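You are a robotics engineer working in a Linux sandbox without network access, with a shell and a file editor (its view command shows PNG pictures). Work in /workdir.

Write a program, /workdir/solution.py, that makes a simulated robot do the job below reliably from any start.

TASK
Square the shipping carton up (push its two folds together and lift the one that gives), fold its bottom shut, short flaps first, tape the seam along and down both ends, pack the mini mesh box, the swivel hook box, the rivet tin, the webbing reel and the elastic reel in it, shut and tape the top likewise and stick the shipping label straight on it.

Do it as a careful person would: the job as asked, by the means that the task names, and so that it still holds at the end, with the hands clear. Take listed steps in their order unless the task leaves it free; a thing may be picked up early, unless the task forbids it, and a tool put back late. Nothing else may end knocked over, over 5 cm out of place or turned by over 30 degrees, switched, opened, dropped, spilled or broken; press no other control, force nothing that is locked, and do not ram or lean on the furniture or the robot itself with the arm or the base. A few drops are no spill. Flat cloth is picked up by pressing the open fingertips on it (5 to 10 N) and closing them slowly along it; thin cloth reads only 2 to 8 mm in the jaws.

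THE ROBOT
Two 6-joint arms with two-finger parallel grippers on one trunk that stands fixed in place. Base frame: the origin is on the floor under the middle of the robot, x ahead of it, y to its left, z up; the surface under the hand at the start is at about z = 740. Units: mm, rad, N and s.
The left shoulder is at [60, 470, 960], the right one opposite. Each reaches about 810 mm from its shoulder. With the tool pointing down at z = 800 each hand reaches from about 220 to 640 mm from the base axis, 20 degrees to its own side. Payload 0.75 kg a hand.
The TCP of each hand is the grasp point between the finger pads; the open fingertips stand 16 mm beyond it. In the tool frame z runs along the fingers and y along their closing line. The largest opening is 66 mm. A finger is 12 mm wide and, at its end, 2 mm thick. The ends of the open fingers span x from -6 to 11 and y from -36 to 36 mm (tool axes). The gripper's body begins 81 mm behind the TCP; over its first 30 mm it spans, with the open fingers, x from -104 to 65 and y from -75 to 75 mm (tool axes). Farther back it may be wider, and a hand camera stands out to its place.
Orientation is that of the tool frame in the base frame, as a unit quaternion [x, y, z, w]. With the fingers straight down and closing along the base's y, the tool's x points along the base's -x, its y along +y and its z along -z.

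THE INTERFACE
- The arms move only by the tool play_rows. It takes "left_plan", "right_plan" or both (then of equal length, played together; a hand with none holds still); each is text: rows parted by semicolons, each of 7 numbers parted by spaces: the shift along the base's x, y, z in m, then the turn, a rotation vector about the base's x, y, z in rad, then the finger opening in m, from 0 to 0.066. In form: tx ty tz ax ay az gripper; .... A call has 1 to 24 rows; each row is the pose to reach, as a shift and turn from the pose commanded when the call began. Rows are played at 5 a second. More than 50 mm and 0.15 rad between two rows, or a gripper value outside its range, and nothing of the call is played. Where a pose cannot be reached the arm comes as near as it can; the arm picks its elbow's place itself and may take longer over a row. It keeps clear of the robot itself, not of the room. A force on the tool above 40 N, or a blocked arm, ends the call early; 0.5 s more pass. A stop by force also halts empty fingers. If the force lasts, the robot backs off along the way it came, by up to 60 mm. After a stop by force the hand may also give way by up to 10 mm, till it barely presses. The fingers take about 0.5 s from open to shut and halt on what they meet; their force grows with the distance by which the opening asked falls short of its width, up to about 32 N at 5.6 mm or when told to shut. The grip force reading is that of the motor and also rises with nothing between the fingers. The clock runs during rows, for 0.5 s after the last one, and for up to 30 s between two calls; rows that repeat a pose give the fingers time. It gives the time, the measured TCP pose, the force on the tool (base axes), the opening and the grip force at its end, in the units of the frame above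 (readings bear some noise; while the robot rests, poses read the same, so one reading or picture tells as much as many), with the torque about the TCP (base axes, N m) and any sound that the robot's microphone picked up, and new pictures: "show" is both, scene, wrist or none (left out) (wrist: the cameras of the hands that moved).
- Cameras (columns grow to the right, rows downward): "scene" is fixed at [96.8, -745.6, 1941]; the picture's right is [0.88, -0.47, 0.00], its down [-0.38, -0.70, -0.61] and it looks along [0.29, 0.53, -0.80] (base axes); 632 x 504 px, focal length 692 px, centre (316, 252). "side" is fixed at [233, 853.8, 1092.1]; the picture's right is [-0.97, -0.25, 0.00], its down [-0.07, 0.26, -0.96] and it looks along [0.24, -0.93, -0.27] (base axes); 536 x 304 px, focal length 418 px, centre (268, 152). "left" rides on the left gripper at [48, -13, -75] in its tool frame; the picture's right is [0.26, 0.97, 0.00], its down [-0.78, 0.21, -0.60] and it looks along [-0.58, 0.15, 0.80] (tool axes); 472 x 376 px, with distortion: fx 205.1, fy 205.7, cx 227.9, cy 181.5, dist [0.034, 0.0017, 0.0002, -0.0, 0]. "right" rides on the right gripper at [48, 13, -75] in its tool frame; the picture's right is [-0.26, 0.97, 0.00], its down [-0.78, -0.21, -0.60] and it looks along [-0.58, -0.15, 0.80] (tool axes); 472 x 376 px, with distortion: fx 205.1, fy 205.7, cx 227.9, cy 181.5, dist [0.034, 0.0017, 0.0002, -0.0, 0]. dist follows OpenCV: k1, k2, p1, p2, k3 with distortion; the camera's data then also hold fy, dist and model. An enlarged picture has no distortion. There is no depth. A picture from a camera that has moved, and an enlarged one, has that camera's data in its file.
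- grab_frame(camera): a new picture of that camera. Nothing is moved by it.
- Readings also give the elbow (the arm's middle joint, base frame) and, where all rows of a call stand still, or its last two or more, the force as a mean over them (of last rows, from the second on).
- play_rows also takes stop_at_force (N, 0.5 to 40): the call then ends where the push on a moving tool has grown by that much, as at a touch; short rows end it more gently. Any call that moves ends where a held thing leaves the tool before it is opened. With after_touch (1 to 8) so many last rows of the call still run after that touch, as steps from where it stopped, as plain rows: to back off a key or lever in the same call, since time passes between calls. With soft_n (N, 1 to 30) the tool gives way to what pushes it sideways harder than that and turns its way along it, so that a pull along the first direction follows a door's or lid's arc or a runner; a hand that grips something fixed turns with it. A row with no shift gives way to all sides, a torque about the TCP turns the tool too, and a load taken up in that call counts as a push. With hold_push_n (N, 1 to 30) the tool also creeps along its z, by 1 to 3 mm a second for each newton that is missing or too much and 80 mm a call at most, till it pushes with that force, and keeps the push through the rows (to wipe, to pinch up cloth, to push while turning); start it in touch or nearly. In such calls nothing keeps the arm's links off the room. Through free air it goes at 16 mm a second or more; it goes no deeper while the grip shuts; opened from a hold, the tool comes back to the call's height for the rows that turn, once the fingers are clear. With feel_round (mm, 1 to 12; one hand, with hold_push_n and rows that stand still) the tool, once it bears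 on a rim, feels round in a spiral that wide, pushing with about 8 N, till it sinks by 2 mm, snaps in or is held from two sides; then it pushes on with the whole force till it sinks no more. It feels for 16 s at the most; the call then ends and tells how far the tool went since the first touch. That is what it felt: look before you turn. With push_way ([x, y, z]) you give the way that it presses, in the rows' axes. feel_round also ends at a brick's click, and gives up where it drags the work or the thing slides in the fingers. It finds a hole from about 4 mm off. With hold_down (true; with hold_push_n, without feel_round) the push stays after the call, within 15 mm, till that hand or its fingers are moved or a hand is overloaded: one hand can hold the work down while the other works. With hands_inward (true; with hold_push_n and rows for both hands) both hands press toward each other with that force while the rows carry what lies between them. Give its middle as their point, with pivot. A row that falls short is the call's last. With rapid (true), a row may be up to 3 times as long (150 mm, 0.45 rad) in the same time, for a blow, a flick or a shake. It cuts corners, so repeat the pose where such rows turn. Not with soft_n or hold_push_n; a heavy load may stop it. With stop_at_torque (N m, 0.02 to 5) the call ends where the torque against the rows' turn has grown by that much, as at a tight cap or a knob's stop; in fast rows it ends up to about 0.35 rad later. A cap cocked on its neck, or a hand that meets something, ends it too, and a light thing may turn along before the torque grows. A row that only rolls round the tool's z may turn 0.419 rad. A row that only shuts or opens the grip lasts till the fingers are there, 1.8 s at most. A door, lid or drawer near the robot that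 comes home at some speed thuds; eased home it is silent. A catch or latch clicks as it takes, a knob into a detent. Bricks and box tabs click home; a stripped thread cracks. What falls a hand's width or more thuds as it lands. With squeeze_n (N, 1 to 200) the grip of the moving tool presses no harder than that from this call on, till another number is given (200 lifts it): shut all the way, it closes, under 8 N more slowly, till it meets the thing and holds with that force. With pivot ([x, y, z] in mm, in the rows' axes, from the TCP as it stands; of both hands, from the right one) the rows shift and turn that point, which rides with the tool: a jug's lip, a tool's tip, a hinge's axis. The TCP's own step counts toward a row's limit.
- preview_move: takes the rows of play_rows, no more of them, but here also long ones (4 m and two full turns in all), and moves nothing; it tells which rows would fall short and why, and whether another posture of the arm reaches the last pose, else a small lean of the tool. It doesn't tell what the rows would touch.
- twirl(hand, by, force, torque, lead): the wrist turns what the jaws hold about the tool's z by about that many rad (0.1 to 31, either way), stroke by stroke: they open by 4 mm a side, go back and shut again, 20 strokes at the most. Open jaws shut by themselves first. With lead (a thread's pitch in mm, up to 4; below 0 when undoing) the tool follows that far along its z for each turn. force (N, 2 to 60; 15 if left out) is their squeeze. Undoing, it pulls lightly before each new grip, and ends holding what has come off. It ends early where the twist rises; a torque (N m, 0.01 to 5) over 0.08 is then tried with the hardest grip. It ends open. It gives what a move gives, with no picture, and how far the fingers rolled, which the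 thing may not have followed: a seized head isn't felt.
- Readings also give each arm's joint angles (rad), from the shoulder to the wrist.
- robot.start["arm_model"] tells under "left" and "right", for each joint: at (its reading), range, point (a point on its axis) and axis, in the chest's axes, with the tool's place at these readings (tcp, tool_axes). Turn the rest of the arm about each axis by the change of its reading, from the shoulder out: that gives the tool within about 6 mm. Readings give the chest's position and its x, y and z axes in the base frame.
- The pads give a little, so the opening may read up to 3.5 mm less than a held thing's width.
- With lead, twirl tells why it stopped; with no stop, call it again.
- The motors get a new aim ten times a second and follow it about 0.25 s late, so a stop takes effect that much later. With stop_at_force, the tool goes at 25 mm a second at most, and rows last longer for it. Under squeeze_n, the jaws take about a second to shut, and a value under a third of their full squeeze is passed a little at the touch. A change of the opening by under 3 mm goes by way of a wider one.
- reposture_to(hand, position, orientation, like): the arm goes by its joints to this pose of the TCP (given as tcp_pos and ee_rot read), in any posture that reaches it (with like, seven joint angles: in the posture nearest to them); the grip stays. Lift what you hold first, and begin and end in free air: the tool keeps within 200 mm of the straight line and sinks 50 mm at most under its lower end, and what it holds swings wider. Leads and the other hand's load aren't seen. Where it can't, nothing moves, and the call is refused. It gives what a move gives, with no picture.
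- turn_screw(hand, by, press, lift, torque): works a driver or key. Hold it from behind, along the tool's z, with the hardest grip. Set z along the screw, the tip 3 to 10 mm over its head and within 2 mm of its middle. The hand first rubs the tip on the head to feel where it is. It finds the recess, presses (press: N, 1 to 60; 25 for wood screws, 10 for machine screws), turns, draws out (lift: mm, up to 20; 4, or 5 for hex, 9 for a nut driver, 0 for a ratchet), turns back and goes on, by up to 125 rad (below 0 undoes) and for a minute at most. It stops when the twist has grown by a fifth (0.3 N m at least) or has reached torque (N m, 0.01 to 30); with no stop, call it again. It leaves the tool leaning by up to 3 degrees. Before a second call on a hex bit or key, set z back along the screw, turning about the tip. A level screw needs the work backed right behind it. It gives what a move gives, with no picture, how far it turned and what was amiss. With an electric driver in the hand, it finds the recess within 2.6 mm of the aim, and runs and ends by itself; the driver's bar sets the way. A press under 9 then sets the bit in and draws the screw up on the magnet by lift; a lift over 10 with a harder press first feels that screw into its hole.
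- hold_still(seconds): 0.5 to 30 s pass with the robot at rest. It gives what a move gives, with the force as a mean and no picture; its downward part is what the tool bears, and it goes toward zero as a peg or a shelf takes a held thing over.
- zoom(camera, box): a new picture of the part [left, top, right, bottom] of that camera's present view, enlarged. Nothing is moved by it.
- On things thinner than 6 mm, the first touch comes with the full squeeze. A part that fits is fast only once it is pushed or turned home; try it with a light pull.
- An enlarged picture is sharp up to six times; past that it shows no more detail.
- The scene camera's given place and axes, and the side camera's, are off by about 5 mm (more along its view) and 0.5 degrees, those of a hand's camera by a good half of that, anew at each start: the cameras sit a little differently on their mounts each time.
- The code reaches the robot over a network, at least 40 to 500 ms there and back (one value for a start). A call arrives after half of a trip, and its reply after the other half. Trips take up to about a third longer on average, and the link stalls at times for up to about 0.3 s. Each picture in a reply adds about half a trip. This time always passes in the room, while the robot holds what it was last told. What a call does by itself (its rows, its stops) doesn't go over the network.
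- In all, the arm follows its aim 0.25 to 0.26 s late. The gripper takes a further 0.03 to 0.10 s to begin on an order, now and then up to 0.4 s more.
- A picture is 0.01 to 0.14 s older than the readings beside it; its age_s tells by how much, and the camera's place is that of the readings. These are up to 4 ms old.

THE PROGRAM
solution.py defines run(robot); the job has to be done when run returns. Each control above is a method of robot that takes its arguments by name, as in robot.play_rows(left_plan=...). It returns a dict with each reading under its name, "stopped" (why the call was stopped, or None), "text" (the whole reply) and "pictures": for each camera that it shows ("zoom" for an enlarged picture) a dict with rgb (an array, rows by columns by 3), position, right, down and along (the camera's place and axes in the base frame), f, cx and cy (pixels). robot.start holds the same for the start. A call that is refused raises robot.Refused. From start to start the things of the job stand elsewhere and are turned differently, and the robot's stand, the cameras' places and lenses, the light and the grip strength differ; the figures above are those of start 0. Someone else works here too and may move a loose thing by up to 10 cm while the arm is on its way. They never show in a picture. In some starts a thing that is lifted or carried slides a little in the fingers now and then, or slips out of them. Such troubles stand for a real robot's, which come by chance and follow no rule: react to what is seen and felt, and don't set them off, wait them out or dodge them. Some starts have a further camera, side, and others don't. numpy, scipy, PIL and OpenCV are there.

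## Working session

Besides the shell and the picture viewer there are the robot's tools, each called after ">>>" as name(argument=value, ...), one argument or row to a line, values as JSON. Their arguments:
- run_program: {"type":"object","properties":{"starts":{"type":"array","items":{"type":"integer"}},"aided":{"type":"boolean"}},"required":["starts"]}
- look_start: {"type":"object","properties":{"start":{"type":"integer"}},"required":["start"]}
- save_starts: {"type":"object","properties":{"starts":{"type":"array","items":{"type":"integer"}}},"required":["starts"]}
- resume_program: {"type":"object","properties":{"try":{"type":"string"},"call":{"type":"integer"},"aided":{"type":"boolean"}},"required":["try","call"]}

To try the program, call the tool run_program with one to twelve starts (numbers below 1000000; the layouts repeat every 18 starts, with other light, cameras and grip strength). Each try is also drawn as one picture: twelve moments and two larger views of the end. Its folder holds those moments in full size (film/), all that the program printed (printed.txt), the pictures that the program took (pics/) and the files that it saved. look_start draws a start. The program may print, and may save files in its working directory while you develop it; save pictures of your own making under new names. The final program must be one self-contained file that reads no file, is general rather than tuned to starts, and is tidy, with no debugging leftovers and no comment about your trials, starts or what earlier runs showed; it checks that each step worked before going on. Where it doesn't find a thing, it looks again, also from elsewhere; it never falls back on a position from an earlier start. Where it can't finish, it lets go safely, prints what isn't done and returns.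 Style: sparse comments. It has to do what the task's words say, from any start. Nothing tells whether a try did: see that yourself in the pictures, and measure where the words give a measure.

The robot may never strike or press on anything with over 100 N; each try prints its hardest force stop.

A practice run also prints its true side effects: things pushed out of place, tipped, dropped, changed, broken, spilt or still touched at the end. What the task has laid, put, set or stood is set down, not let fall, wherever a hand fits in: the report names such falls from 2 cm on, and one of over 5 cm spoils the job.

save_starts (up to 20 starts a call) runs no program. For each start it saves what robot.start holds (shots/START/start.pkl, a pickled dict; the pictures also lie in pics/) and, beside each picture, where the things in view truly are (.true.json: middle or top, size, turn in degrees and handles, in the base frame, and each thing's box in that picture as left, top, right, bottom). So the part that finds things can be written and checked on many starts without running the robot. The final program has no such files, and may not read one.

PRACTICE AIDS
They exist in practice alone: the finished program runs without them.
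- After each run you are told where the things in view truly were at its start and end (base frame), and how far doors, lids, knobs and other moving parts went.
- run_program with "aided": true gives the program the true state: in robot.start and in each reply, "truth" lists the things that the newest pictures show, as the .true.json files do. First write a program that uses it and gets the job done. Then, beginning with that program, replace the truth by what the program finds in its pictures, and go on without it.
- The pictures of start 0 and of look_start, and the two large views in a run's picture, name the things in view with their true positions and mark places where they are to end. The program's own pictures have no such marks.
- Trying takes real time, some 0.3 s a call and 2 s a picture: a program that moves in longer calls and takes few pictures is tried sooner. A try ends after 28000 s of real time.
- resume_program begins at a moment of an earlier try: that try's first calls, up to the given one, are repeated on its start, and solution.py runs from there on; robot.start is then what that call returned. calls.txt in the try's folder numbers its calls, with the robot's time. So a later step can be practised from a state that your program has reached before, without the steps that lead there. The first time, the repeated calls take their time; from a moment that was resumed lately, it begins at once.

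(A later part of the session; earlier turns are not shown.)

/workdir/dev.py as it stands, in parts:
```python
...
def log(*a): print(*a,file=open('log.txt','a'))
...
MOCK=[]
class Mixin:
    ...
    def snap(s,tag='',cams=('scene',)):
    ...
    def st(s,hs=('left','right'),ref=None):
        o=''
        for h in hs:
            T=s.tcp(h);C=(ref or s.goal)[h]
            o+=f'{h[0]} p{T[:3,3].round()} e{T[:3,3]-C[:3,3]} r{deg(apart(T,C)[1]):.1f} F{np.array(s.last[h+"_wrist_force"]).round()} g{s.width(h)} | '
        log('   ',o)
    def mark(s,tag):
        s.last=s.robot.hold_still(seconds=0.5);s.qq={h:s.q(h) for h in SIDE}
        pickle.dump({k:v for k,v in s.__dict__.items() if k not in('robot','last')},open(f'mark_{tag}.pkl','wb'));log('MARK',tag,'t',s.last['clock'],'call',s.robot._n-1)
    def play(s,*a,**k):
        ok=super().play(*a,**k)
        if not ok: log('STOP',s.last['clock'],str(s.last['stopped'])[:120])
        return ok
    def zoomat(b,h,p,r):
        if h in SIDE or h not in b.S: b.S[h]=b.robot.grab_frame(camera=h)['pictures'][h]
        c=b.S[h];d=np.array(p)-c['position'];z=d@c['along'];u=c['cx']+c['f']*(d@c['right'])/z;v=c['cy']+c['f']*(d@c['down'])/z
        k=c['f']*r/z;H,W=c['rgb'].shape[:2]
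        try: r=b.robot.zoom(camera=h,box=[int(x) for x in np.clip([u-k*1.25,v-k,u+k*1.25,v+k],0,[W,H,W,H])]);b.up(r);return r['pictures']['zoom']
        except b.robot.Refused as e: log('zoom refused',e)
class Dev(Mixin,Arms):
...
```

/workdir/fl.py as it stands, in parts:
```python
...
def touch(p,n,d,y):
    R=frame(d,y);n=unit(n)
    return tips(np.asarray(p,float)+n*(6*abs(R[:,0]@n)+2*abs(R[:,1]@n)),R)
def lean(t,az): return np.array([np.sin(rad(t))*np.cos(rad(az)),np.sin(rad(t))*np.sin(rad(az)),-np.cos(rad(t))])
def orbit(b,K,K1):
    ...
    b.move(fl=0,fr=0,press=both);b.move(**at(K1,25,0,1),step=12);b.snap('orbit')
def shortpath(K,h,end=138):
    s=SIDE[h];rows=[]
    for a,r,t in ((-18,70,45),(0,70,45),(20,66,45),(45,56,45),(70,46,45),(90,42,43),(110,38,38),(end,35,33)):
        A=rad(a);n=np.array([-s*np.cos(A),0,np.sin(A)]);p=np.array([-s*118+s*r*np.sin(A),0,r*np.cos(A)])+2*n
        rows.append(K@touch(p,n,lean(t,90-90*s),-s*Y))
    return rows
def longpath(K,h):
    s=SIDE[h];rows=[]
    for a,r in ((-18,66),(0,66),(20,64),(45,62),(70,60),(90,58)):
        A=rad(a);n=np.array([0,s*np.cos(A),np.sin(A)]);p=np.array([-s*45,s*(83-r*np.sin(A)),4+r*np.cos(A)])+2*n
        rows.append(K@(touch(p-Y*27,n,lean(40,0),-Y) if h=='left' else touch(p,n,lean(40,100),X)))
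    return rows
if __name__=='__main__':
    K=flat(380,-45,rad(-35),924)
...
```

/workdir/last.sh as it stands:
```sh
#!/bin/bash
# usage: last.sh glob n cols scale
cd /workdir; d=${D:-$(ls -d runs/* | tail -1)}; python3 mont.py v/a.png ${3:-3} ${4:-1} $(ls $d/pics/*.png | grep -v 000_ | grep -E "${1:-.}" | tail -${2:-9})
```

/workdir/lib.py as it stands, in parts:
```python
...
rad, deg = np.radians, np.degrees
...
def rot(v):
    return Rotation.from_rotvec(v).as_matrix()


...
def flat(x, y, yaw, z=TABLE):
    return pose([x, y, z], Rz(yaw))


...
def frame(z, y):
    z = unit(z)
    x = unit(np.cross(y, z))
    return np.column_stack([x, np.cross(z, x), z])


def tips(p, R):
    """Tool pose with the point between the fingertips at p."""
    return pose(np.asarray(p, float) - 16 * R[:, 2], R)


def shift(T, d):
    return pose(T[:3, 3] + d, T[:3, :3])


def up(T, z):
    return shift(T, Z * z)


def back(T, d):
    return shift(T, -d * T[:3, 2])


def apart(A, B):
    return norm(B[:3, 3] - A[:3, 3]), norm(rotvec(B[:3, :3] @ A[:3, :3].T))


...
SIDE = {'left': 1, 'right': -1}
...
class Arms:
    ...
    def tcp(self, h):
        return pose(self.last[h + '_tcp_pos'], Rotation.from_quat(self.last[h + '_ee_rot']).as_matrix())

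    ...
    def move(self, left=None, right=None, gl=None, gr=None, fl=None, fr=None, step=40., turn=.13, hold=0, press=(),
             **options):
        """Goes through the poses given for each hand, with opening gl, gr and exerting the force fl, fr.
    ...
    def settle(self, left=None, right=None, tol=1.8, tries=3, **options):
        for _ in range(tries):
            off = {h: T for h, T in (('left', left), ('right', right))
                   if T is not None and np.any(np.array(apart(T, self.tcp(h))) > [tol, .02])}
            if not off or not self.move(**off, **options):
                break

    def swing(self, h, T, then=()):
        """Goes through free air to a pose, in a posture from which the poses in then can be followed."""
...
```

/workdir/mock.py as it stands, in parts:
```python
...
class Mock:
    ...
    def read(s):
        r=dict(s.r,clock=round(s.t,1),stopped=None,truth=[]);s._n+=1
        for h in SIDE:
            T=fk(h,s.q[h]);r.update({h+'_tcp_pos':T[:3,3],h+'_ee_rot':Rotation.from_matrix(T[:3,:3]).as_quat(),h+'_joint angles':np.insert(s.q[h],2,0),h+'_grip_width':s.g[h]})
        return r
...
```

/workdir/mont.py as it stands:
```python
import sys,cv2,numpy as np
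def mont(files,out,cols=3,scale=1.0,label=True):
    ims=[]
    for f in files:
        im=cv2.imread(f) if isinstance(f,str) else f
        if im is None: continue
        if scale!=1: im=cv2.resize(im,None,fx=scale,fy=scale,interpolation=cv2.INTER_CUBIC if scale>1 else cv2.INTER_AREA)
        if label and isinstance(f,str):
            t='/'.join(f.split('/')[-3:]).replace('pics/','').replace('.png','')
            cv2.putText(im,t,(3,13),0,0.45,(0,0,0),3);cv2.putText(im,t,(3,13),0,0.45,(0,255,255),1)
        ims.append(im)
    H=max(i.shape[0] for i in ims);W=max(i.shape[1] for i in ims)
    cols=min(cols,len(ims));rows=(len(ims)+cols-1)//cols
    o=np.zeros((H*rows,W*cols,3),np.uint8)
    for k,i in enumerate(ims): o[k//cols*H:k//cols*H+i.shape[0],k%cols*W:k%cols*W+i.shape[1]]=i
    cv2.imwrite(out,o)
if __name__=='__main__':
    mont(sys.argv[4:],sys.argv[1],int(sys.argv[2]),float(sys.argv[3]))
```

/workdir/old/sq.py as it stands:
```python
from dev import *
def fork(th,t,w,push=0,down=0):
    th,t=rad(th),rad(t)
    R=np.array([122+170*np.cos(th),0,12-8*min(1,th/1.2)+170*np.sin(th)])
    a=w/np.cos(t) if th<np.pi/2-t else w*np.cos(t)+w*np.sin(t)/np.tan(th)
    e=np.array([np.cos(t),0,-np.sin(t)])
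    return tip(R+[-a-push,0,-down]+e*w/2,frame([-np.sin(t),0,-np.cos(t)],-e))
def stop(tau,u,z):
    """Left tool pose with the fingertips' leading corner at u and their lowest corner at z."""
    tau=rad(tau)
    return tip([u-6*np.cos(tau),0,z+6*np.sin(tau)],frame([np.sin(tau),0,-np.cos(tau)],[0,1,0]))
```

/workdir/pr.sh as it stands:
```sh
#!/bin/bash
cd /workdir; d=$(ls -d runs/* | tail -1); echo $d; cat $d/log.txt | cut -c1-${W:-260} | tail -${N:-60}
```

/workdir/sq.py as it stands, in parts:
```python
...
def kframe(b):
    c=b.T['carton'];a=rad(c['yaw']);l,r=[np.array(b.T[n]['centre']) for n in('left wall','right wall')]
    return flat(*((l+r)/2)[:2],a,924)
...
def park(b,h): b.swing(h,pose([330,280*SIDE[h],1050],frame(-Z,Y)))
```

>>> resume_program(
  try="runs/043_start13",
  call=81,
  aided=true,
)

```text
start 13: the program ran to its end; ended at 151 s after 29 calls; force stops 1, the hardest at 40 N; side effects: none; picture: runs/044_start13/film.png
truly, at the start (base frame, mm): shipping carton middle [465.0, 38.0, 742.0], turned -100.0 degrees; mini mesh box middle [406.0, 343.0, 762.0], turned 97.0 degrees; shipping carton inside top [421.0, 46.0, 828.0], turned -100.0 degrees; swivel hook box middle [496.0, 309.0, 757.0], turned 97.0 degrees; rivet tin middle [484.0, 410.0, 756.0], turned 97.0 degrees; webbing reel middle [583.0, 314.0, 759.0], turned 97.0 degrees; elastic reel middle [571.0, 413.0, 765.0], turned 97.0 degrees; shipping label middle [672.0, -316.0, 815.0], turned -122.0 degrees; picking tray middle [496.0, 354.0, 746.0], turned 97.0 degrees; shipping carton back bottom flap middle [342.0, -112.0, 752.0], turned to 0.0 degrees (shut 90.0, open 0.0); shipping carton front bottom flap middle [373.0, 55.0, 742.0], turned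 to 0.0 degrees (shut 90.0, open 0.0); shipping carton back wall middle [435.0, -129.0, 752.0], turned to 178.0 degrees (shut 90.0, open 0.0); shipping carton left bottom flap middle [383.0, 89.0, 749.0], turned to 0.0 degrees (shut 90.0, open 0.0); shipping carton left wall middle [471.0, 73.0, 749.0], turned to 2.0 degrees (shut 90.0, open 0.0); shipping carton left top flap middle [560.0, 57.0, 749.0], turned to 0.0 degrees (shut 90.0, open 0.0); shipping carton back top flap middle [527.0, -146.0, 752.0], turned to 0.0 degrees (shut 90.0, open 0.0)
truly, at the end (base frame, mm): shipping carton middle [440.0, -109.0, 876.0], turned -3.0 degrees; mini mesh box middle [406.0, 343.0, 762.0], turned 97.0 degrees; shipping carton inside top [445.0, -23.0, 921.0], turned -3.0 degrees; swivel hook box middle [496.0, 309.0, 757.0], turned 97.0 degrees; rivet tin middle [484.0, 410.0, 756.0], turned 97.0 degrees; webbing reel middle [583.0, 314.0, 759.0], turned 97.0 degrees; elastic reel middle [571.0, 413.0, 765.0], turned 97.0 degrees; shipping label middle [672.0, -316.0, 815.0], turned -122.0 degrees; shipping carton back bottom flap middle [455.0, 63.0, 970.0], turned to 1.5 degrees (shut 90.0, open 0.0); shipping carton left bottom flap middle [366.0, -19.0, 939.0], turned to 69.0 degrees (shut 90.0, open 0.0); shipping carton front bottom flap middle [440.0, -108.0, 970.0], turned to 1.5 degrees (shut 90.0, open 0.0); shipping carton back wall middle [455.0, 64.0, 876.0], turned to 91.8 degrees (shut 90.0, open 0.0); shipping carton left wall middle [326.0, -16.0, 876.0], turned to 88.2 degrees (shut 90.0, open 0.0); shipping carton right bottom flap middle [527.0, -26.0, 933.0], turned to 77.4 degrees (shut 90.0, open 0.0); shipping carton back top flap middle [455.0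, 63.0, 783.0], turned to 0.5 degrees (shut 90.0, open 0.0); shipping carton left top flap middle [326.0, -16.0, 787.0], turned to 0.0 degrees (shut 90.0, open 0.0)
truly, parts that move: shipping carton back bottom flap turns from 90 (shut) to 0 (open) degrees: 0 at the start, 0 to 8.3 on the way, 1.5 at the end; shipping carton front bottom flap turns from 90 (shut) to 0 (open) degrees: 0 at the start, 0 to 5.1 on the way, 1.5 at the end; shipping carton back wall turns from 90 (shut) to 0 (open) degrees: 178 at the start, 87.8 to 178 on the way, 91.8 at the end; shipping carton left bottom flap turns from 90 (shut) to 0 (open) degrees: 0 at the start, 0 to 115.3 on the way, 69 at the end; shipping carton left wall turns from 90 (shut) to 0 (open) degrees: 2 at the start, 2 to 92.2 on the way, 88.2 at the end; shipping carton left top flap turns from 90 (shut) to 0 (open) degrees: 0 at the start, 0 to 0 on the way, 0 at the end; shipping carton back top flap turns from 90 (shut) to 0 (open) degrees: 0 at the start, 0 to 1.1 on the way, 0.5 at the end; shipping carton right bottom flap turns from 90 (shut) to 0 (open) degrees: -0 at the start, -0 to 128.2 on the way, 77.4 at the end
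```

```bash
cd /workdir; ./pr.sh; ./last.sh 'scene|zoom' 8 4 0.6
```

```text
runs/044_start13
resumed
    l p[265.  36. 912.] e[-3.   2.6  4. ] r1.9 F[-7.  9.  6.] g51.4 | r p[ 492. -136.  906.] e[ 4.4 -7.5 -2.2] r2.1 F[-2. -7.  6.] g0.0 | 
[orbit] t=127.8 BW=88 carton[ 332 -104  876]y-38.0t90 LBF=69 LW=92 RBF=77 RW=92 
[383.  -33.5 924. ]
[l0] t=141.8 BW=88 carton[ 332 -104  876]y-38.0t90 LBF=69 LW=92 RBF=77 RW=92 
    l p[ 372.   38. 1002.] e[8.7 7.2 0.1] r1.1 F[-2.  9.  1.] g54.0 | r p[ 379. -127. 1001.] e[ 6.2 -4.3 -1.4] r0.8 F[-5. -6. -2.] g0.0 | 
[l20] t=143.8 BBF=7 BW=91 carton[ 389 -114  876]y-17.0t90 FBF=5 LBF=69 LW=89 RBF=77 RW=89 
    l p[ 382.   36. 1001.] e[32.2 22.8 13. ] r4.3 F[-4. 20. 12.] g55.7 | r p[ 405. -125.  980.] e[ 16.4 -22.3  -6.5] r3.2 F[ -8. -19.   2.] g0.0 | 
[l45] t=145.0 BBF=8 BW=91 carton[ 421 -112  876]y-10.0t90 FBF=5 LBF=69 LW=89 RBF=77 RW=89 
STOP 147.5 stopped in row 8 (left hand): the force on the tool passed its limit at 40 N (the readings are from after the stop); the
    l p[391.  40. 975.] e[0. 0. 0.] r0.0 F[ 1. -2. -1.] g57.2 | r p[ 429. -128.  940.] e[0. 0. 0.] r0.0 F[-1. -3. -1.] g0.0 | 
[l90] t=147.5 BBF=2 BW=92 carton[ 439 -109  876]y-4.0t90 LBF=69 LW=88 RBF=77 RW=88 
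[hold] t=149.7 BW=92 carton[ 440 -109  876]y-3.0t90 LBF=69 LW=88 RBF=77 
    l p[389.  42. 972.] e[-2.   1.8 -2.8] r0.8 F[0. 1. 0.] g54.2 | r p[ 398. -177. 1020.] e[0. 0. 0.] r0.0 F[6. 4. 0.] g0.0 | 
MARK cl t 150.9 call 29
```

View /workdir/v/a.png

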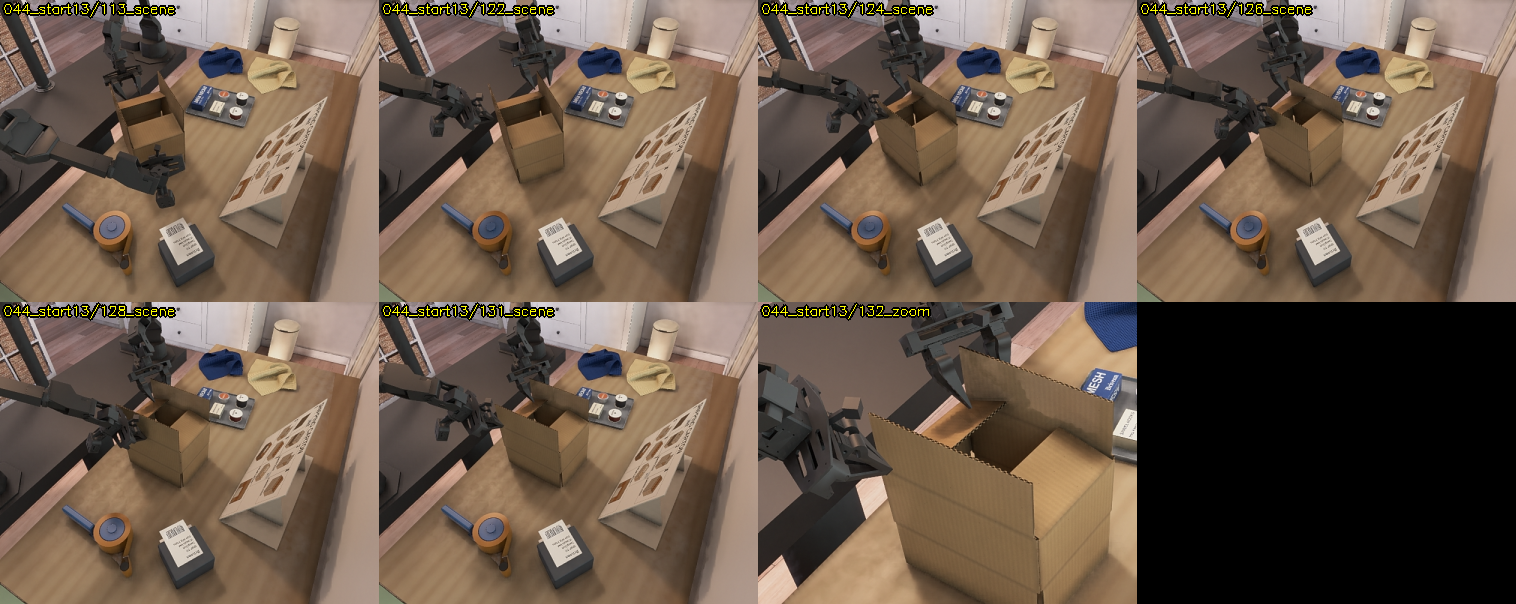

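```bash
cd /workdir
cat >> fl.py <<'E'
E
python3 - <<'E'
s=open('/workdir/fl.py').read()
a=s.index('def shortpath');c=s.index('def longpath')
s=s[:a]+'''def forkpose(K,h,v,p,w,psi,lam=47,flip=1):
    """inner fingertip at p=(from the end wall, from the long flap, height); v=-1 near flap"""
    s=SIDE[h];Q=rot(X*rad(psi)*v);R=Q@frame(lean(lam,90-90*s),-s*flip*Y)
    return K@tips(np.array([-s*(122-p[0]),v*(85-p[1]),p[2]])+Q@(v*Y)*w/2,R)
def shorts(b,K,v):
    pts=[(-30,72),(-6,72),(18,68),(38,50),(46,28),(48,10),(48,-3)]
    P={h:[forkpose(K,h,v,(x,22,z),50,0) for x,z in pts] for h in both}
    for h in both: b.swing(h,up(P[h][0],30),P[h]+[forkpose(K,h,v,(48,3,-3),22,a) for a in (35,70)])
    b.move(**{h:P[h][0] for h in both},gl=50,gr=50);b.settle(**{h:P[h][0] for h in both});b.snap('s0')
    b.move(**P,step=10,press=both);b.st();b.snap('short')
def fork(b,K,v):
    F=lambda y,z,w,a:{h:forkpose(K,h,v,(48,y,z),w,a) for h in both}
    b.move(**F(8,-3,20,0),gl=20,gr=20,step=5,press=both);b.snap('narrow')
    for a in (25,45,70):
        b.move(**F(2,-3,20,a),step=10,turn=.09,press=both);b.st();b.snap(a)
    b.zoomat('scene',K[:3,3],200)
    b.move(**{h:[T,back(T,75)] for h,T in F(2,0,26,58).items()},gl=26,gr=26,step=15);b.snap('out')
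'''+s[c:s.index("if __name__")]
open('/workdir/fl.py','w').write(s)
E
cp runs/038*/mark_st.pkl resume.pkl
cat > solution.py <<'E'
import sys
sys.path.insert(0,'/workdir')
from fl import *
@guard
def run(robot):
    b=Dev(robot)
    park(b,'right');b.snap()
    K=kframe(b);shorts(b,K,-1);fork(b,K,-1)
    K=kframe(b)
    b.move(**{h:[back(b.goal[h],30),forkpose(K,h,0,(-40,0,100),0,0),forkpose(K,h,1,(-20,22,80),50,0)] for h in both},gl=50,gr=50)
    b.move(**{h:forkpose(K,h,1,(48,22,-3),50,0) for h in both},step=15,press=both);b.snap('in')
    fork(b,K,1)
    b.mark('fk')
E
python3 mock.py
```

```text
t 87 calls 36
```

>>> resume_program(
  try="runs/038_start13",
  call=55,
  aided=true,
)

```text
start 13: the program ran to its end; ended at 112 s after 36 calls; force stops 1, the hardest at 40 N; side effects: order carton left bottom is still touched; order carton back bottom is still touched; order carton right bottom is still touched; picture: runs/045_start13/film.png
truly, at the start (base frame, mm): shipping carton middle [465.0, 38.0, 742.0], turned -100.0 degrees; mini mesh box middle [406.0, 343.0, 762.0], turned 97.0 degrees; shipping carton inside top [421.0, 46.0, 828.0], turned -100.0 degrees; swivel hook box middle [496.0, 309.0, 757.0], turned 97.0 degrees; rivet tin middle [484.0, 410.0, 756.0], turned 97.0 degrees; webbing reel middle [583.0, 314.0, 759.0], turned 97.0 degrees; elastic reel middle [571.0, 413.0, 765.0], turned 97.0 degrees; shipping label middle [672.0, -316.0, 815.0], turned -122.0 degrees; picking tray middle [496.0, 354.0, 746.0], turned 97.0 degrees; shipping carton back bottom flap middle [342.0, -112.0, 752.0], turned to 0.0 degrees (shut 90.0, open 0.0); shipping carton front bottom flap middle [373.0, 55.0, 742.0], turned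 to 0.0 degrees (shut 90.0, open 0.0); shipping carton back wall middle [435.0, -129.0, 752.0], turned to 178.0 degrees (shut 90.0, open 0.0); shipping carton left bottom flap middle [383.0, 89.0, 749.0], turned to 0.0 degrees (shut 90.0, open 0.0); shipping carton left wall middle [471.0, 73.0, 749.0], turned to 2.0 degrees (shut 90.0, open 0.0); shipping carton left top flap middle [560.0, 57.0, 749.0], turned to 0.0 degrees (shut 90.0, open 0.0); shipping carton back top flap middle [527.0, -146.0, 752.0], turned to 0.0 degrees (shut 90.0, open 0.0)
truly, at the end (base frame, mm): shipping carton middle [334.0, -47.0, 884.0], turned -76.0 degrees; mini mesh box middle [406.0, 343.0, 762.0], turned 97.0 degrees; shipping carton inside top [417.0, -24.0, 929.0], turned -76.0 degrees; swivel hook box middle [496.0, 309.0, 757.0], turned 97.0 degrees; rivet tin middle [484.0, 410.0, 756.0], turned 97.0 degrees; webbing reel middle [583.0, 314.0, 759.0], turned 97.0 degrees; elastic reel middle [571.0, 413.0, 765.0], turned 97.0 degrees; shipping label middle [672.0, -316.0, 815.0], turned -122.0 degrees; shipping carton back bottom flap middle [490.0, -4.0, 978.0], turned to 14.8 degrees (shut 90.0, open 0.0); shipping carton left bottom flap middle [398.0, 52.0, 929.0], turned to 86.3 degrees (shut 90.0, open 0.0); shipping carton right bottom flap middle [435.0, -101.0, 939.0], turned to 86.9 degrees (shut 90.0, open 0.0); shipping carton back wall middle [502.0, -7.0, 885.0], turned to 90.3 degrees (shut 90.0, open 0.0); shipping carton left wall middle [389.0, 91.0, 877.0], turned to 89.7 degrees (shut 90.0, open 0.0); shipping carton right wall middle [447.0, -145.0, 893.0], turned to 89.7 degrees (shut 90.0, open 0.0); shipping carton back top flap middle [506.0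, -13.0, 792.0], turned to -1.9 degrees (shut 90.0, open 0.0); shipping carton left top flap middle [392.0, 85.0, 787.0], turned to 0.0 degrees (shut 90.0, open 0.0)
truly, parts that move: shipping carton back bottom flap turns from 90 (shut) to 0 (open) degrees: 0 at the start, -2.3 to 24.1 on the way, 14.8 at the end; shipping carton front bottom flap turns from 90 (shut) to 0 (open) degrees: 0 at the start, 0 to 38.6 on the way, 13.7 at the end; shipping carton back wall turns from 90 (shut) to 0 (open) degrees: 178 at the start, 87.9 to 178 on the way, 90.3 at the end; shipping carton left bottom flap turns from 90 (shut) to 0 (open) degrees: 0 at the start, 0 to 93.1 on the way, 86.3 at the end; shipping carton left wall turns from 90 (shut) to 0 (open) degrees: 2 at the start, 2 to 92.1 on the way, 89.7 at the end; shipping carton left top flap turns from 90 (shut) to 0 (open) degrees: 0 at the start, 0 to 0 on the way, 0 at the end; shipping carton back top flap turns from 90 (shut) to 0 (open) degrees: 0 at the start, -2.1 to 0 on the way, -1.9 at the end; shipping carton right bottom flap turns from 90 (shut) to 0 (open) degrees: -0 at the start, -0 to 101.7 on the way, 86.9 at the end
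```

```bash
cd /workdir; ./pr.sh; ./last.sh 'scene|zoom' 12 4 0.6
```

```text
runs/045_start13
resumed
[] t=77.3 carton[332  -1 876]y-89.0t90 LW=92 RW=92 
[s0] t=86.3 carton[332  -1 876]y-89.0t90 LW=92 RW=92 
    l p[329.  86. 938.] e[-0.9 -1.6  5.7] r1.1 F[ 2. -3.  7.] g49.9 | r p[332. -82. 934.] e[-0.5  2.3  2.6] r0.9 F[1. 2. 7.] g49.8 | 
[short] t=90.4 carton[330   6 876]y-89.0t90 FTF=3 LBF=87 LW=90 RBF=99 RW=90 
[narrow] t=91.7 carton[331   6 876]y-89.0t90 FTF=3 LBF=90 LW=90 RBF=102 RW=90 
    l p[327.  87. 937.] e[-2.9  0.2  1.6] r0.3 F[-6.  2.  2.] g20.2 | r p[336. -83. 937.] e[2.8 1.2 2.3] r1.2 F[-3. -1.  1.] g20.4 | 
[25] t=93.5 carton[332   4 876]y-90.0t90 FBF=6 FTF=2 LBF=93 LW=90 RBF=102 RW=90 
    l p[335.  88. 941.] e[-0.3  1.   5.5] r0.8 F[-7.  5. 10.] g19.2 | r p[346. -83. 948.] e[ 8.3  0.9 11.7] r2.5 F[-2. -1. 12.] g19.7 | 
[45] t=94.9 carton[336   3 876]y-90.0t90 FBF=25 LBF=88 LW=90 RBF=91 RW=90 
STOP 96.8 stopped in row 5 (left hand): the force on the tool passed its limit at 40 N (the readings are from after the stop); the
    l p[343.  88. 962.] e[0. 0. 0.] r0.0 F[ 0. -0.  7.] g20.4 | r p[350. -82. 966.] e[0. 0. 0.] r0.0 F[2. 3. 7.] g18.5 | 
[70] t=96.8 carton[329   2 893]y-90.0t96 FBF=38 LBF=90 LW=91 RBF=101 RW=91 
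[out] t=99.0 carton[342 -63 888]y-73.0t94 FBF=26 LBF=80 LW=92 RBF=88 RW=92 
[in] t=104.3 BW=91 carton[354 -77 876]y-65.0t90 FBF=14 LBF=87 LW=89 RBF=100 RW=89 
[narrow] t=105.2 BBF=-2 BTF=-2 BW=91 carton[343 -67 876]y-70.0t90 LBF=82 LW=89 RBF=100 RW=89 
    l p[477.  69. 938.] e[-5.5 -4.7  3. ] r1.0 F[ 5. -6.  0.] g20.0 | r p[532. -90. 944.] e[-0.7 -0.3  9.4] r0.9 F[11.  4.  0.] g19.7 | 
[25] t=106.9 BBF=6 BW=91 carton[333 -54 876]y-74.0t90 LBF=84 LW=89 RBF=95 RW=89 
    l p[475.  68. 940.] e[-2.5 -4.7  3.7] r10.2 F[ 5. -5. -3.] g19.6 | r p[527. -93. 946.] e[-0.1 -1.6 10.4] r4.8 F[9. 2. 2.] g21.0 | 
[45] t=108.3 BBF=20 BW=91 carton[332 -51 876]y-75.0t90 LBF=86 LW=89 RBF=93 RW=89 
    l p[475.  69. 939.] e[ 3.9 -1.6  5. ] r34.7 F[ 5. -5. -2.] g19.6 | r p[526. -93. 948.] e[ 5.1  0.2 14.1] r24.6 F[7. 2. 2.] g20.7 | 
[70] t=109.1 BBF=24 BW=90 carton[333 -50 876]y-75.0t90 LBF=87 LW=90 RBF=90 RW=90 
[out] t=110.6 BBF=15 BTF=-2 BW=90 carton[333 -48 884]y-76.0t90 LBF=86 LW=90 RBF=87 RW=90 
MARK fk t 111.7 call 36
```

View /workdir/v/a.png

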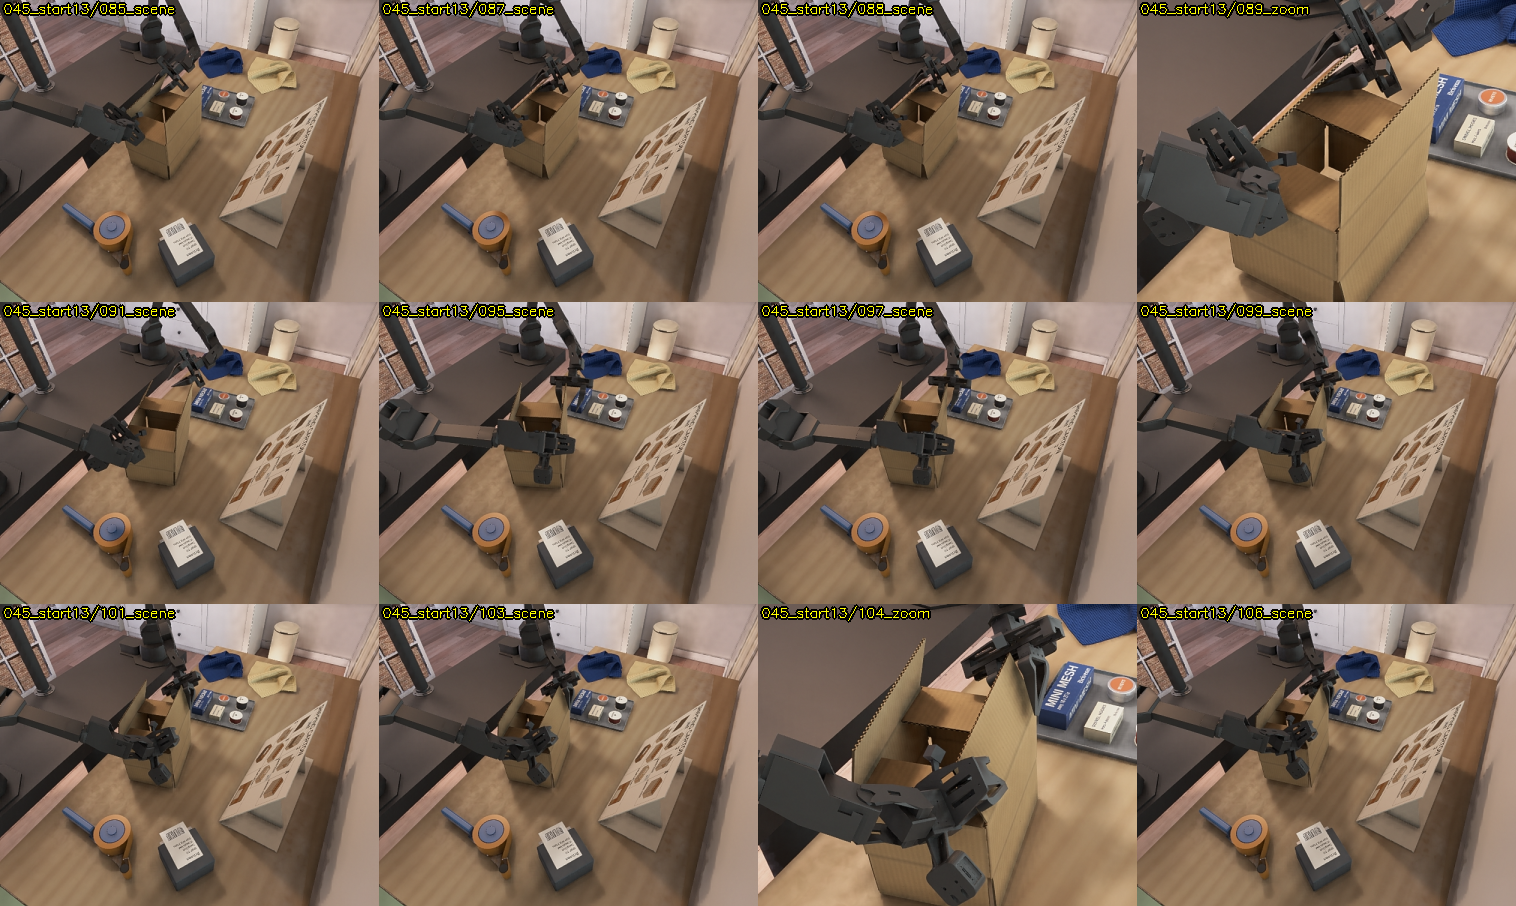

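```bash
cd /workdir; cat > t.py <<'E'
from fl import *
K=flat(420,0,rad(-90),924)
for v in (-1,1):
  for h in both:
    print(v,h,*[deg(ik(h,forkpose(K,h,v,(48,2,-3),20,a))).astype(int) for a in (0,25,45,70)])
E
python3 t.py; cat runs/045*/printed.txt | tail -5
```

```text
-1 left [ 41  10 115  63  37  84] [ 35  19 103  61  59 102] [ 32  27  95  64  75 113] [ 30  38  87  72  90 127]
-1 right [ 41  10 115  63  37  84] [ 35  19 103  61  59 102] [ 32  27  95  64  75 113] [ 30  38  87  72  90 127]
1 left [27 36 71 50 57 94] [31 27 90 61 32 64] [ 34  24 101 105  19   9] [ 37  26 111 -18 -35 117]
1 right [27 36 71 50 57 94] [31 27 90 61 32 64] [ 34  24 101 105  19   9] [ 37  26 111 -18 -35 117]
```

```bash
cd /workdir; python3 - <<'E'
s=open('/workdir/dev.py').read()
s=s.replace("        return ok\n    def zoomat","        elif any(apart(s.tcp(h),s.cmd[h])[1]>.12 for h in a[1]) or 'short' in s.last.get('text','')[:400]: log('OFF',s.last.get('text','')[:330])\n        return ok\n    def zoomat")
open('/workdir/dev.py','w').write(s)
s=open('/workdir/fl.py').read()
a=s.index('def shorts')
s=s[:a]+'''def shorts(b,K,v=-1):
    pts=[(-30,72),(-6,72),(18,68),(38,50),(48,28),(52,10),(52,-8)]
    P={h:[forkpose(K,h,v,(x,22,z),50,0) for x,z in pts] for h in both}
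    for h in both: b.swing(h,up(P[h][0],30),P[h]+[forkpose(K,h,v,(48,3,-3),22,a) for a in (35,60)])
    b.move(**{h:P[h][0] for h in both},gl=50,gr=50);b.settle(**{h:P[h][0] for h in both});b.snap('s0')
    b.move(**P,step=10,press=both);b.st();b.snap('short')
def fork(b,K,v=-1):
    F=lambda y,z,w,a:{h:forkpose(K,h,v,(52,y,z),w,a) for h in both}
    for y,z,w,a in ((6,-7,18,0),(2,-4,14,30),(12,8,10,42),(24,18,10,55)):
        b.move(**F(y,z,w,a),gl=w,gr=w,step=6,turn=.09,press=both);b.st();b.snap(a)
    b.move(**F(36,24,44,30),gl=44,gr=44,step=10);b.move(**{h:back(b.goal[h],85) for h in both},step=25);b.snap('out')
def longpath(K,h,u,w=0):
    s=SIDE[h];rows=[]
    for a,r in ((-18,66),(0,66),(20,65),(35,64),(50,63),(70,61),(90,58)):
        A=rad(a);n=np.array([0,s*np.cos(A),np.sin(A)]);p=np.array([u,s*(87-r*np.sin(A)),4+r*np.cos(A)])+2*n
        rows.append(K@(touch(p-Y*w/2,n,lean(42,0),Y) if h=='left' else touch(p,n,lean(42,100),X)))
    return rows
def longs(b,K):
    L,R=longpath(K,'left',-45,54),longpath(K,'right',0)
    wall=lambda o,z:K@touch([-40,-89-o,z],-Y,lean(42,100),X)
    b.move(**{h:[back(b.goal[h],20),up(back(b.goal[h],20),140)] for h in both})
    b.swing('left',up(L[0],50),L);b.swing('right',wall(40,130),[wall(0,-20)]+R)
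    b.move(left=L[0],right=wall(15,-20),gl=54,gr=0);b.settle(left=L[0],right=wall(15,-20))
    b.move(left=L[1:5],right=wall(-2,-20),step=8,press=both);b.st();b.snap('broken')
    b.move(right=[wall(20,-20),R[1]])
    b.move(right=R[1:],left=L[4],step=10,press=both);b.st();b.snap('near')
    b.move(left=L[4:],step=10,press=both);b.move(fl=-7*Z);b.st();b.snap('far')
    b.move(right=back(b.goal['right'],100));b.snap('hold');b.st();b.zoomat('scene',K[:3,3],200)
'''
open('/workdir/fl.py','w').write(s)
E
cat > solution.py <<'E'
import sys
sys.path.insert(0,'/workdir')
from fl import *
@guard
def run(robot):
    b=Dev(robot)
    park(b,'right');b.snap()
    K=kframe(b);shorts(b,K);fork(b,K)
    b.move(left=shift(b.goal['left'],50*Y),right=shift(b.goal['right'],-50*Y))
    K1=flat(380,-45,rad(-35),924);orbit(b,kframe(b),K1)
    K=K1 if MOCK else kframe(b);log(K[:3,3])
    longs(b,K)
    b.mark('cl')
E
python3 mock.py
```

```text
  reposture left [-0.1 -0.1  0.2 -2.9 -2.7 -0.5]
  ! fl.py 10 {'lease': -22}
  ! fl.py 42 {'rease': 14}
  ! fl.py 43 {'rease': 6}
  ! fl.py 44 {'rease': 6}
  ! fl.py 45 {'rease': 6}
t 111 calls 47
```

>>> resume_program(
  try="runs/038_start13",
  call=55,
  aided=true,
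)

```text
start 13: the program ran to its end; ended at 101 s after 22 calls; force stops 0; side effects: order carton right bottom is still touched; order carton front bottom is still touched; picture: runs/046_start13/film.png
truly, at the start (base frame, mm): shipping carton middle [465.0, 38.0, 742.0], turned -100.0 degrees; mini mesh box middle [406.0, 343.0, 762.0], turned 97.0 degrees; shipping carton inside top [421.0, 46.0, 828.0], turned -100.0 degrees; swivel hook box middle [496.0, 309.0, 757.0], turned 97.0 degrees; rivet tin middle [484.0, 410.0, 756.0], turned 97.0 degrees; webbing reel middle [583.0, 314.0, 759.0], turned 97.0 degrees; elastic reel middle [571.0, 413.0, 765.0], turned 97.0 degrees; shipping label middle [672.0, -316.0, 815.0], turned -122.0 degrees; picking tray middle [496.0, 354.0, 746.0], turned 97.0 degrees; shipping carton back bottom flap middle [342.0, -112.0, 752.0], turned to 0.0 degrees (shut 90.0, open 0.0); shipping carton front bottom flap middle [373.0, 55.0, 742.0], turned to 0.0 degrees (shut 90.0, open 0.0); shipping carton back wall middle [435.0, -129.0, 752.0], turned to 178.0 degrees (shut 90.0, open 0.0); shipping carton left bottom flap middle [383.0, 89.0, 749.0], turned to 0.0 degrees (shut 90.0, open 0.0); shipping carton left wall middle [471.0, 73.0, 749.0], turned to 2.0 degrees (shut 90.0, open 0.0); shipping carton left top flap middle [560.0, 57.0, 749.0], turned to 0.0 degrees (shut 90.0, open 0.0); shipping carton back top flap middle [527.0, -146.0, 752.0], turned to 0.0 degrees (shut 90.0, open 0.0)
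truly, at the end (base frame, mm): shipping carton middle [370.0, -110.0, 938.0], turned -89.0 degrees; mini mesh box middle [406.0, 343.0, 762.0], turned 97.0 degrees; shipping carton inside top [467.0, -108.0, 943.0], turned -89.0 degrees; swivel hook box middle [496.0, 309.0, 757.0], turned 97.0 degrees; rivet tin middle [484.0, 410.0, 756.0], turned 97.0 degrees; webbing reel middle [583.0, 314.0, 759.0], turned 97.0 degrees; elastic reel middle [571.0, 413.0, 765.0], turned 97.0 degrees; shipping label middle [672.0, -316.0, 815.0], turned -122.0 degrees; shipping carton front bottom flap middle [414.0, -108.0, 1020.0], turned to 9.7 degrees (shut 90.0, open 0.0); shipping carton right bottom flap middle [471.0, -187.0, 951.0], turned to 84.9 degrees (shut 90.0, open 0.0); shipping carton right wall middle [451.0, -232.0, 905.0], turned to 89.8 degrees (shut 90.0, open 0.0); shipping carton front top flap middle [331.0, -113.0, 852.0], turned to -1.1 degrees (shut 90.0, open 0.0); shipping carton left bottom flap middle [470.0, -28.0, 953.0], turned to 76.3 degrees (shut 90.0, open 0.0); shipping carton right top flap middle [415.0, -234.0, 823.0], turned to -0.1 degrees (shut 90.0, open 0.0); shipping carton back bottom flap middle [566.0, -107.0, 953.0], turned to 0.0 degrees (shut 90.0, open 0.0); shipping carton back wall middle [528.0, -109.0, 867.0], turned to 90.2 degrees (shut 90.0, open 0.0)
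truly, parts that move: shipping carton back bottom flap turns from 90 (shut) to 0 (open) degrees: 0 at the start, 0 to 0 on the way, 0 at the end; shipping carton front bottom flap turns from 90 (shut) to 0 (open) degrees: 0 at the start, -0.3 to 39.9 on the way, 9.7 at the end; shipping carton back wall turns from 90 (shut) to 0 (open) degrees: 178 at the start, 87.9 to 178 on the way, 90.2 at the end; shipping carton left bottom flap turns from 90 (shut) to 0 (open) degrees: 0 at the start, 0 to 96.3 on the way, 76.3 at the end; shipping carton left wall turns from 90 (shut) to 0 (open) degrees: 2 at the start, 2 to 92.1 on the way, 90 at the end; shipping carton left top flap turns from 90 (shut) to 0 (open) degrees: 0 at the start, 0 to 0 on the way, 0 at the end; shipping carton back top flap turns from 90 (shut) to 0 (open) degrees: 0 at the start, 0 to 0 on the way, 0 at the end; shipping carton right bottom flap turns from 90 (shut) to 0 (open) degrees: -0 at the start, -0 to 104.3 on the way, 84.9 at the end
```

```bash
cd /workdir; ./pr.sh; ./last.sh 'scene|zoom' 12 4 0.6
```

```text
runs/046_start13
resumed
[] t=77.3 carton[332  -1 876]y-89.0t90 LW=92 RW=92 
[s0] t=86.3 carton[332  -1 876]y-89.0t90 LW=92 RW=92 
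    l p[329.  83. 931.] e[-0.8  0.   4. ] r0.8 F[ 1. -1.  6.] g49.9 | r p[333. -79. 930.] e[0.9 1.4 3.6] r0.9 F[1. 1. 8.] g49.8 | 
[short] t=90.4 carton[330   6 876]y-89.0t90 FTF=3 LBF=95 LW=90 RBF=103 RW=90 
    l p[329.  84. 929.] e[-0.9  1.1  1.2] r0.1 F[ 2. -3.  2.] g18.0 | r p[333. -79. 930.] e[0.3 1.3 2.4] r0.7 F[-1. -0.  3.] g17.9 | 
[0] t=91.7 carton[330   6 876]y-89.0t90 FTF=3 LBF=96 LW=90 RBF=104 RW=90 
    l p[329.  83. 933.] e[-4.8 -0.6  0.3] r0.3 F[-5. -0.  1.] g14.1 | r p[343. -80. 937.] e[5.8 0.  3.9] r1.9 F[-5. -3.  6.] g14.7 | 
[30] t=93.6 carton[333   2 876]y-89.0t90 FBF=16 LBF=94 LW=89 RBF=101 RW=89 
STOP 94.7 stopped in row 3 (right hand): the held thing left the tool; the commanded pose is now the measured one
    l p[336.  83. 935.] e[0. 0. 0.] r0.0 F[ 6. -5.  1.] g10.7 | r p[348. -79. 940.] e[0. 0. 0.] r0.0 F[ 4.  2. -0.] g13.6 | 
[42] t=94.7 carton[337   2 876]y-90.0t90 FBF=21 LBF=92 LW=90 RBF=96 RW=90 
    l p[356.  84. 948.] e[-6.4 -0.  -4. ] r1.9 F[-6.  3.  4.] g8.4 | r p[368. -80. 958.] e[2.  0.1 5.4] r0.9 F[2. 0. 7.] g10.7 | 
[55] t=97.5 carton[347   1 887]y-89.0t94 FBF=40 LBF=90 LW=90 RBF=89 RW=90 
[out] t=100.3 carton[372 -61 934]y-89.0t113 FBF=11 LBF=76 LW=90 RBF=85 RW=90 
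"/workdir/fl.py", line 10, in orbit
    for h in both: b.swing(h,at(K,60,130,0)[h],[at(K,0,0,0)[h],at(K1,0,0,1)[h]])
                   ~~~~~~~^^^^^^^^^^^^^^^^^^^^^^^^^^^^^^^^^^^^^^^^^^^^^^^^^^^^^^
  File "/workdir/lib.py", line 297, in swing
    self.last = self.robot.reposture_to(hand=h, position=list(T[:3, 3]), like=list(np.insert(start, 2, 0)),
                ~~~~~~~~~~~~~~~~~~~~~~~^^^^^^^^^^^^^^^^^^^^^^^^^^^^^^^^^^^^^^^^^^^^^^^^^^^^^^^^^^^^^^^^^^^^
                                        orientation=list(Rotation.from_matrix(T[:3, :3]).as_quat()))
                                        ^^^^^^^^^^^^^^^^^^^^^^^^^^^^^^^^^^^^^^^^^^^^^^^^^^^^^^^^^^^^
    return self._answer()
           ~~~~~~~~~~~~^^
Refused: it found no way there; nothing moved
```

View /workdir/v/a.png

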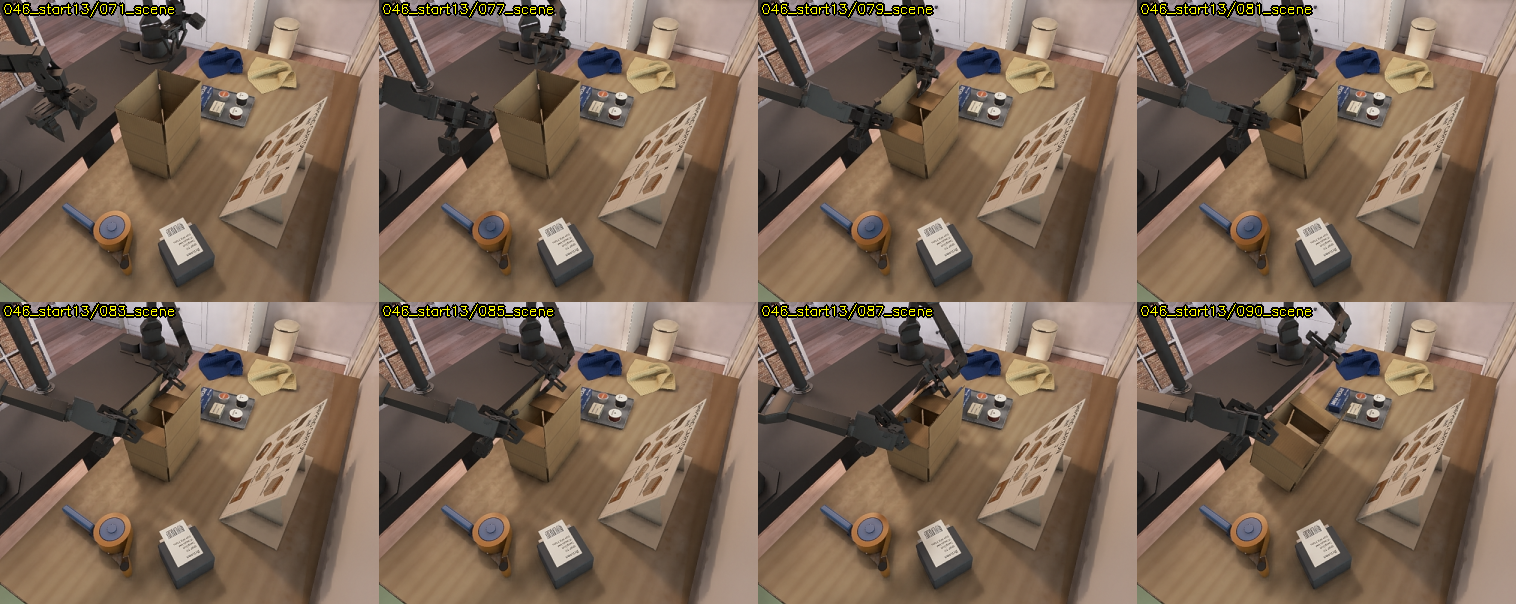

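```bash
cd /workdir; python3 -c "
from PIL import Image
import glob
fs=[glob.glob('runs/046*/pics/%s_scene.png'%n)[0] for n in ('087','090')]
o=Image.new('RGB',(1500,750))
for i,f in enumerate(fs): o.paste(Image.open(f).crop((130,70,380,320)).resize((750,750),Image.BICUBIC),(750*i,0))
o.save('v/a.png')"; tail -8 runs/046*/calls.txt
```

```text
69 94.7 s play_rows
70 94.8 s grab_frame
71 97.5 s play_rows
72 97.6 s grab_frame
73 99.0 s play_rows
74 100.3 s play_rows
75 100.4 s grab_frame
76 101.4 s play_rows
```

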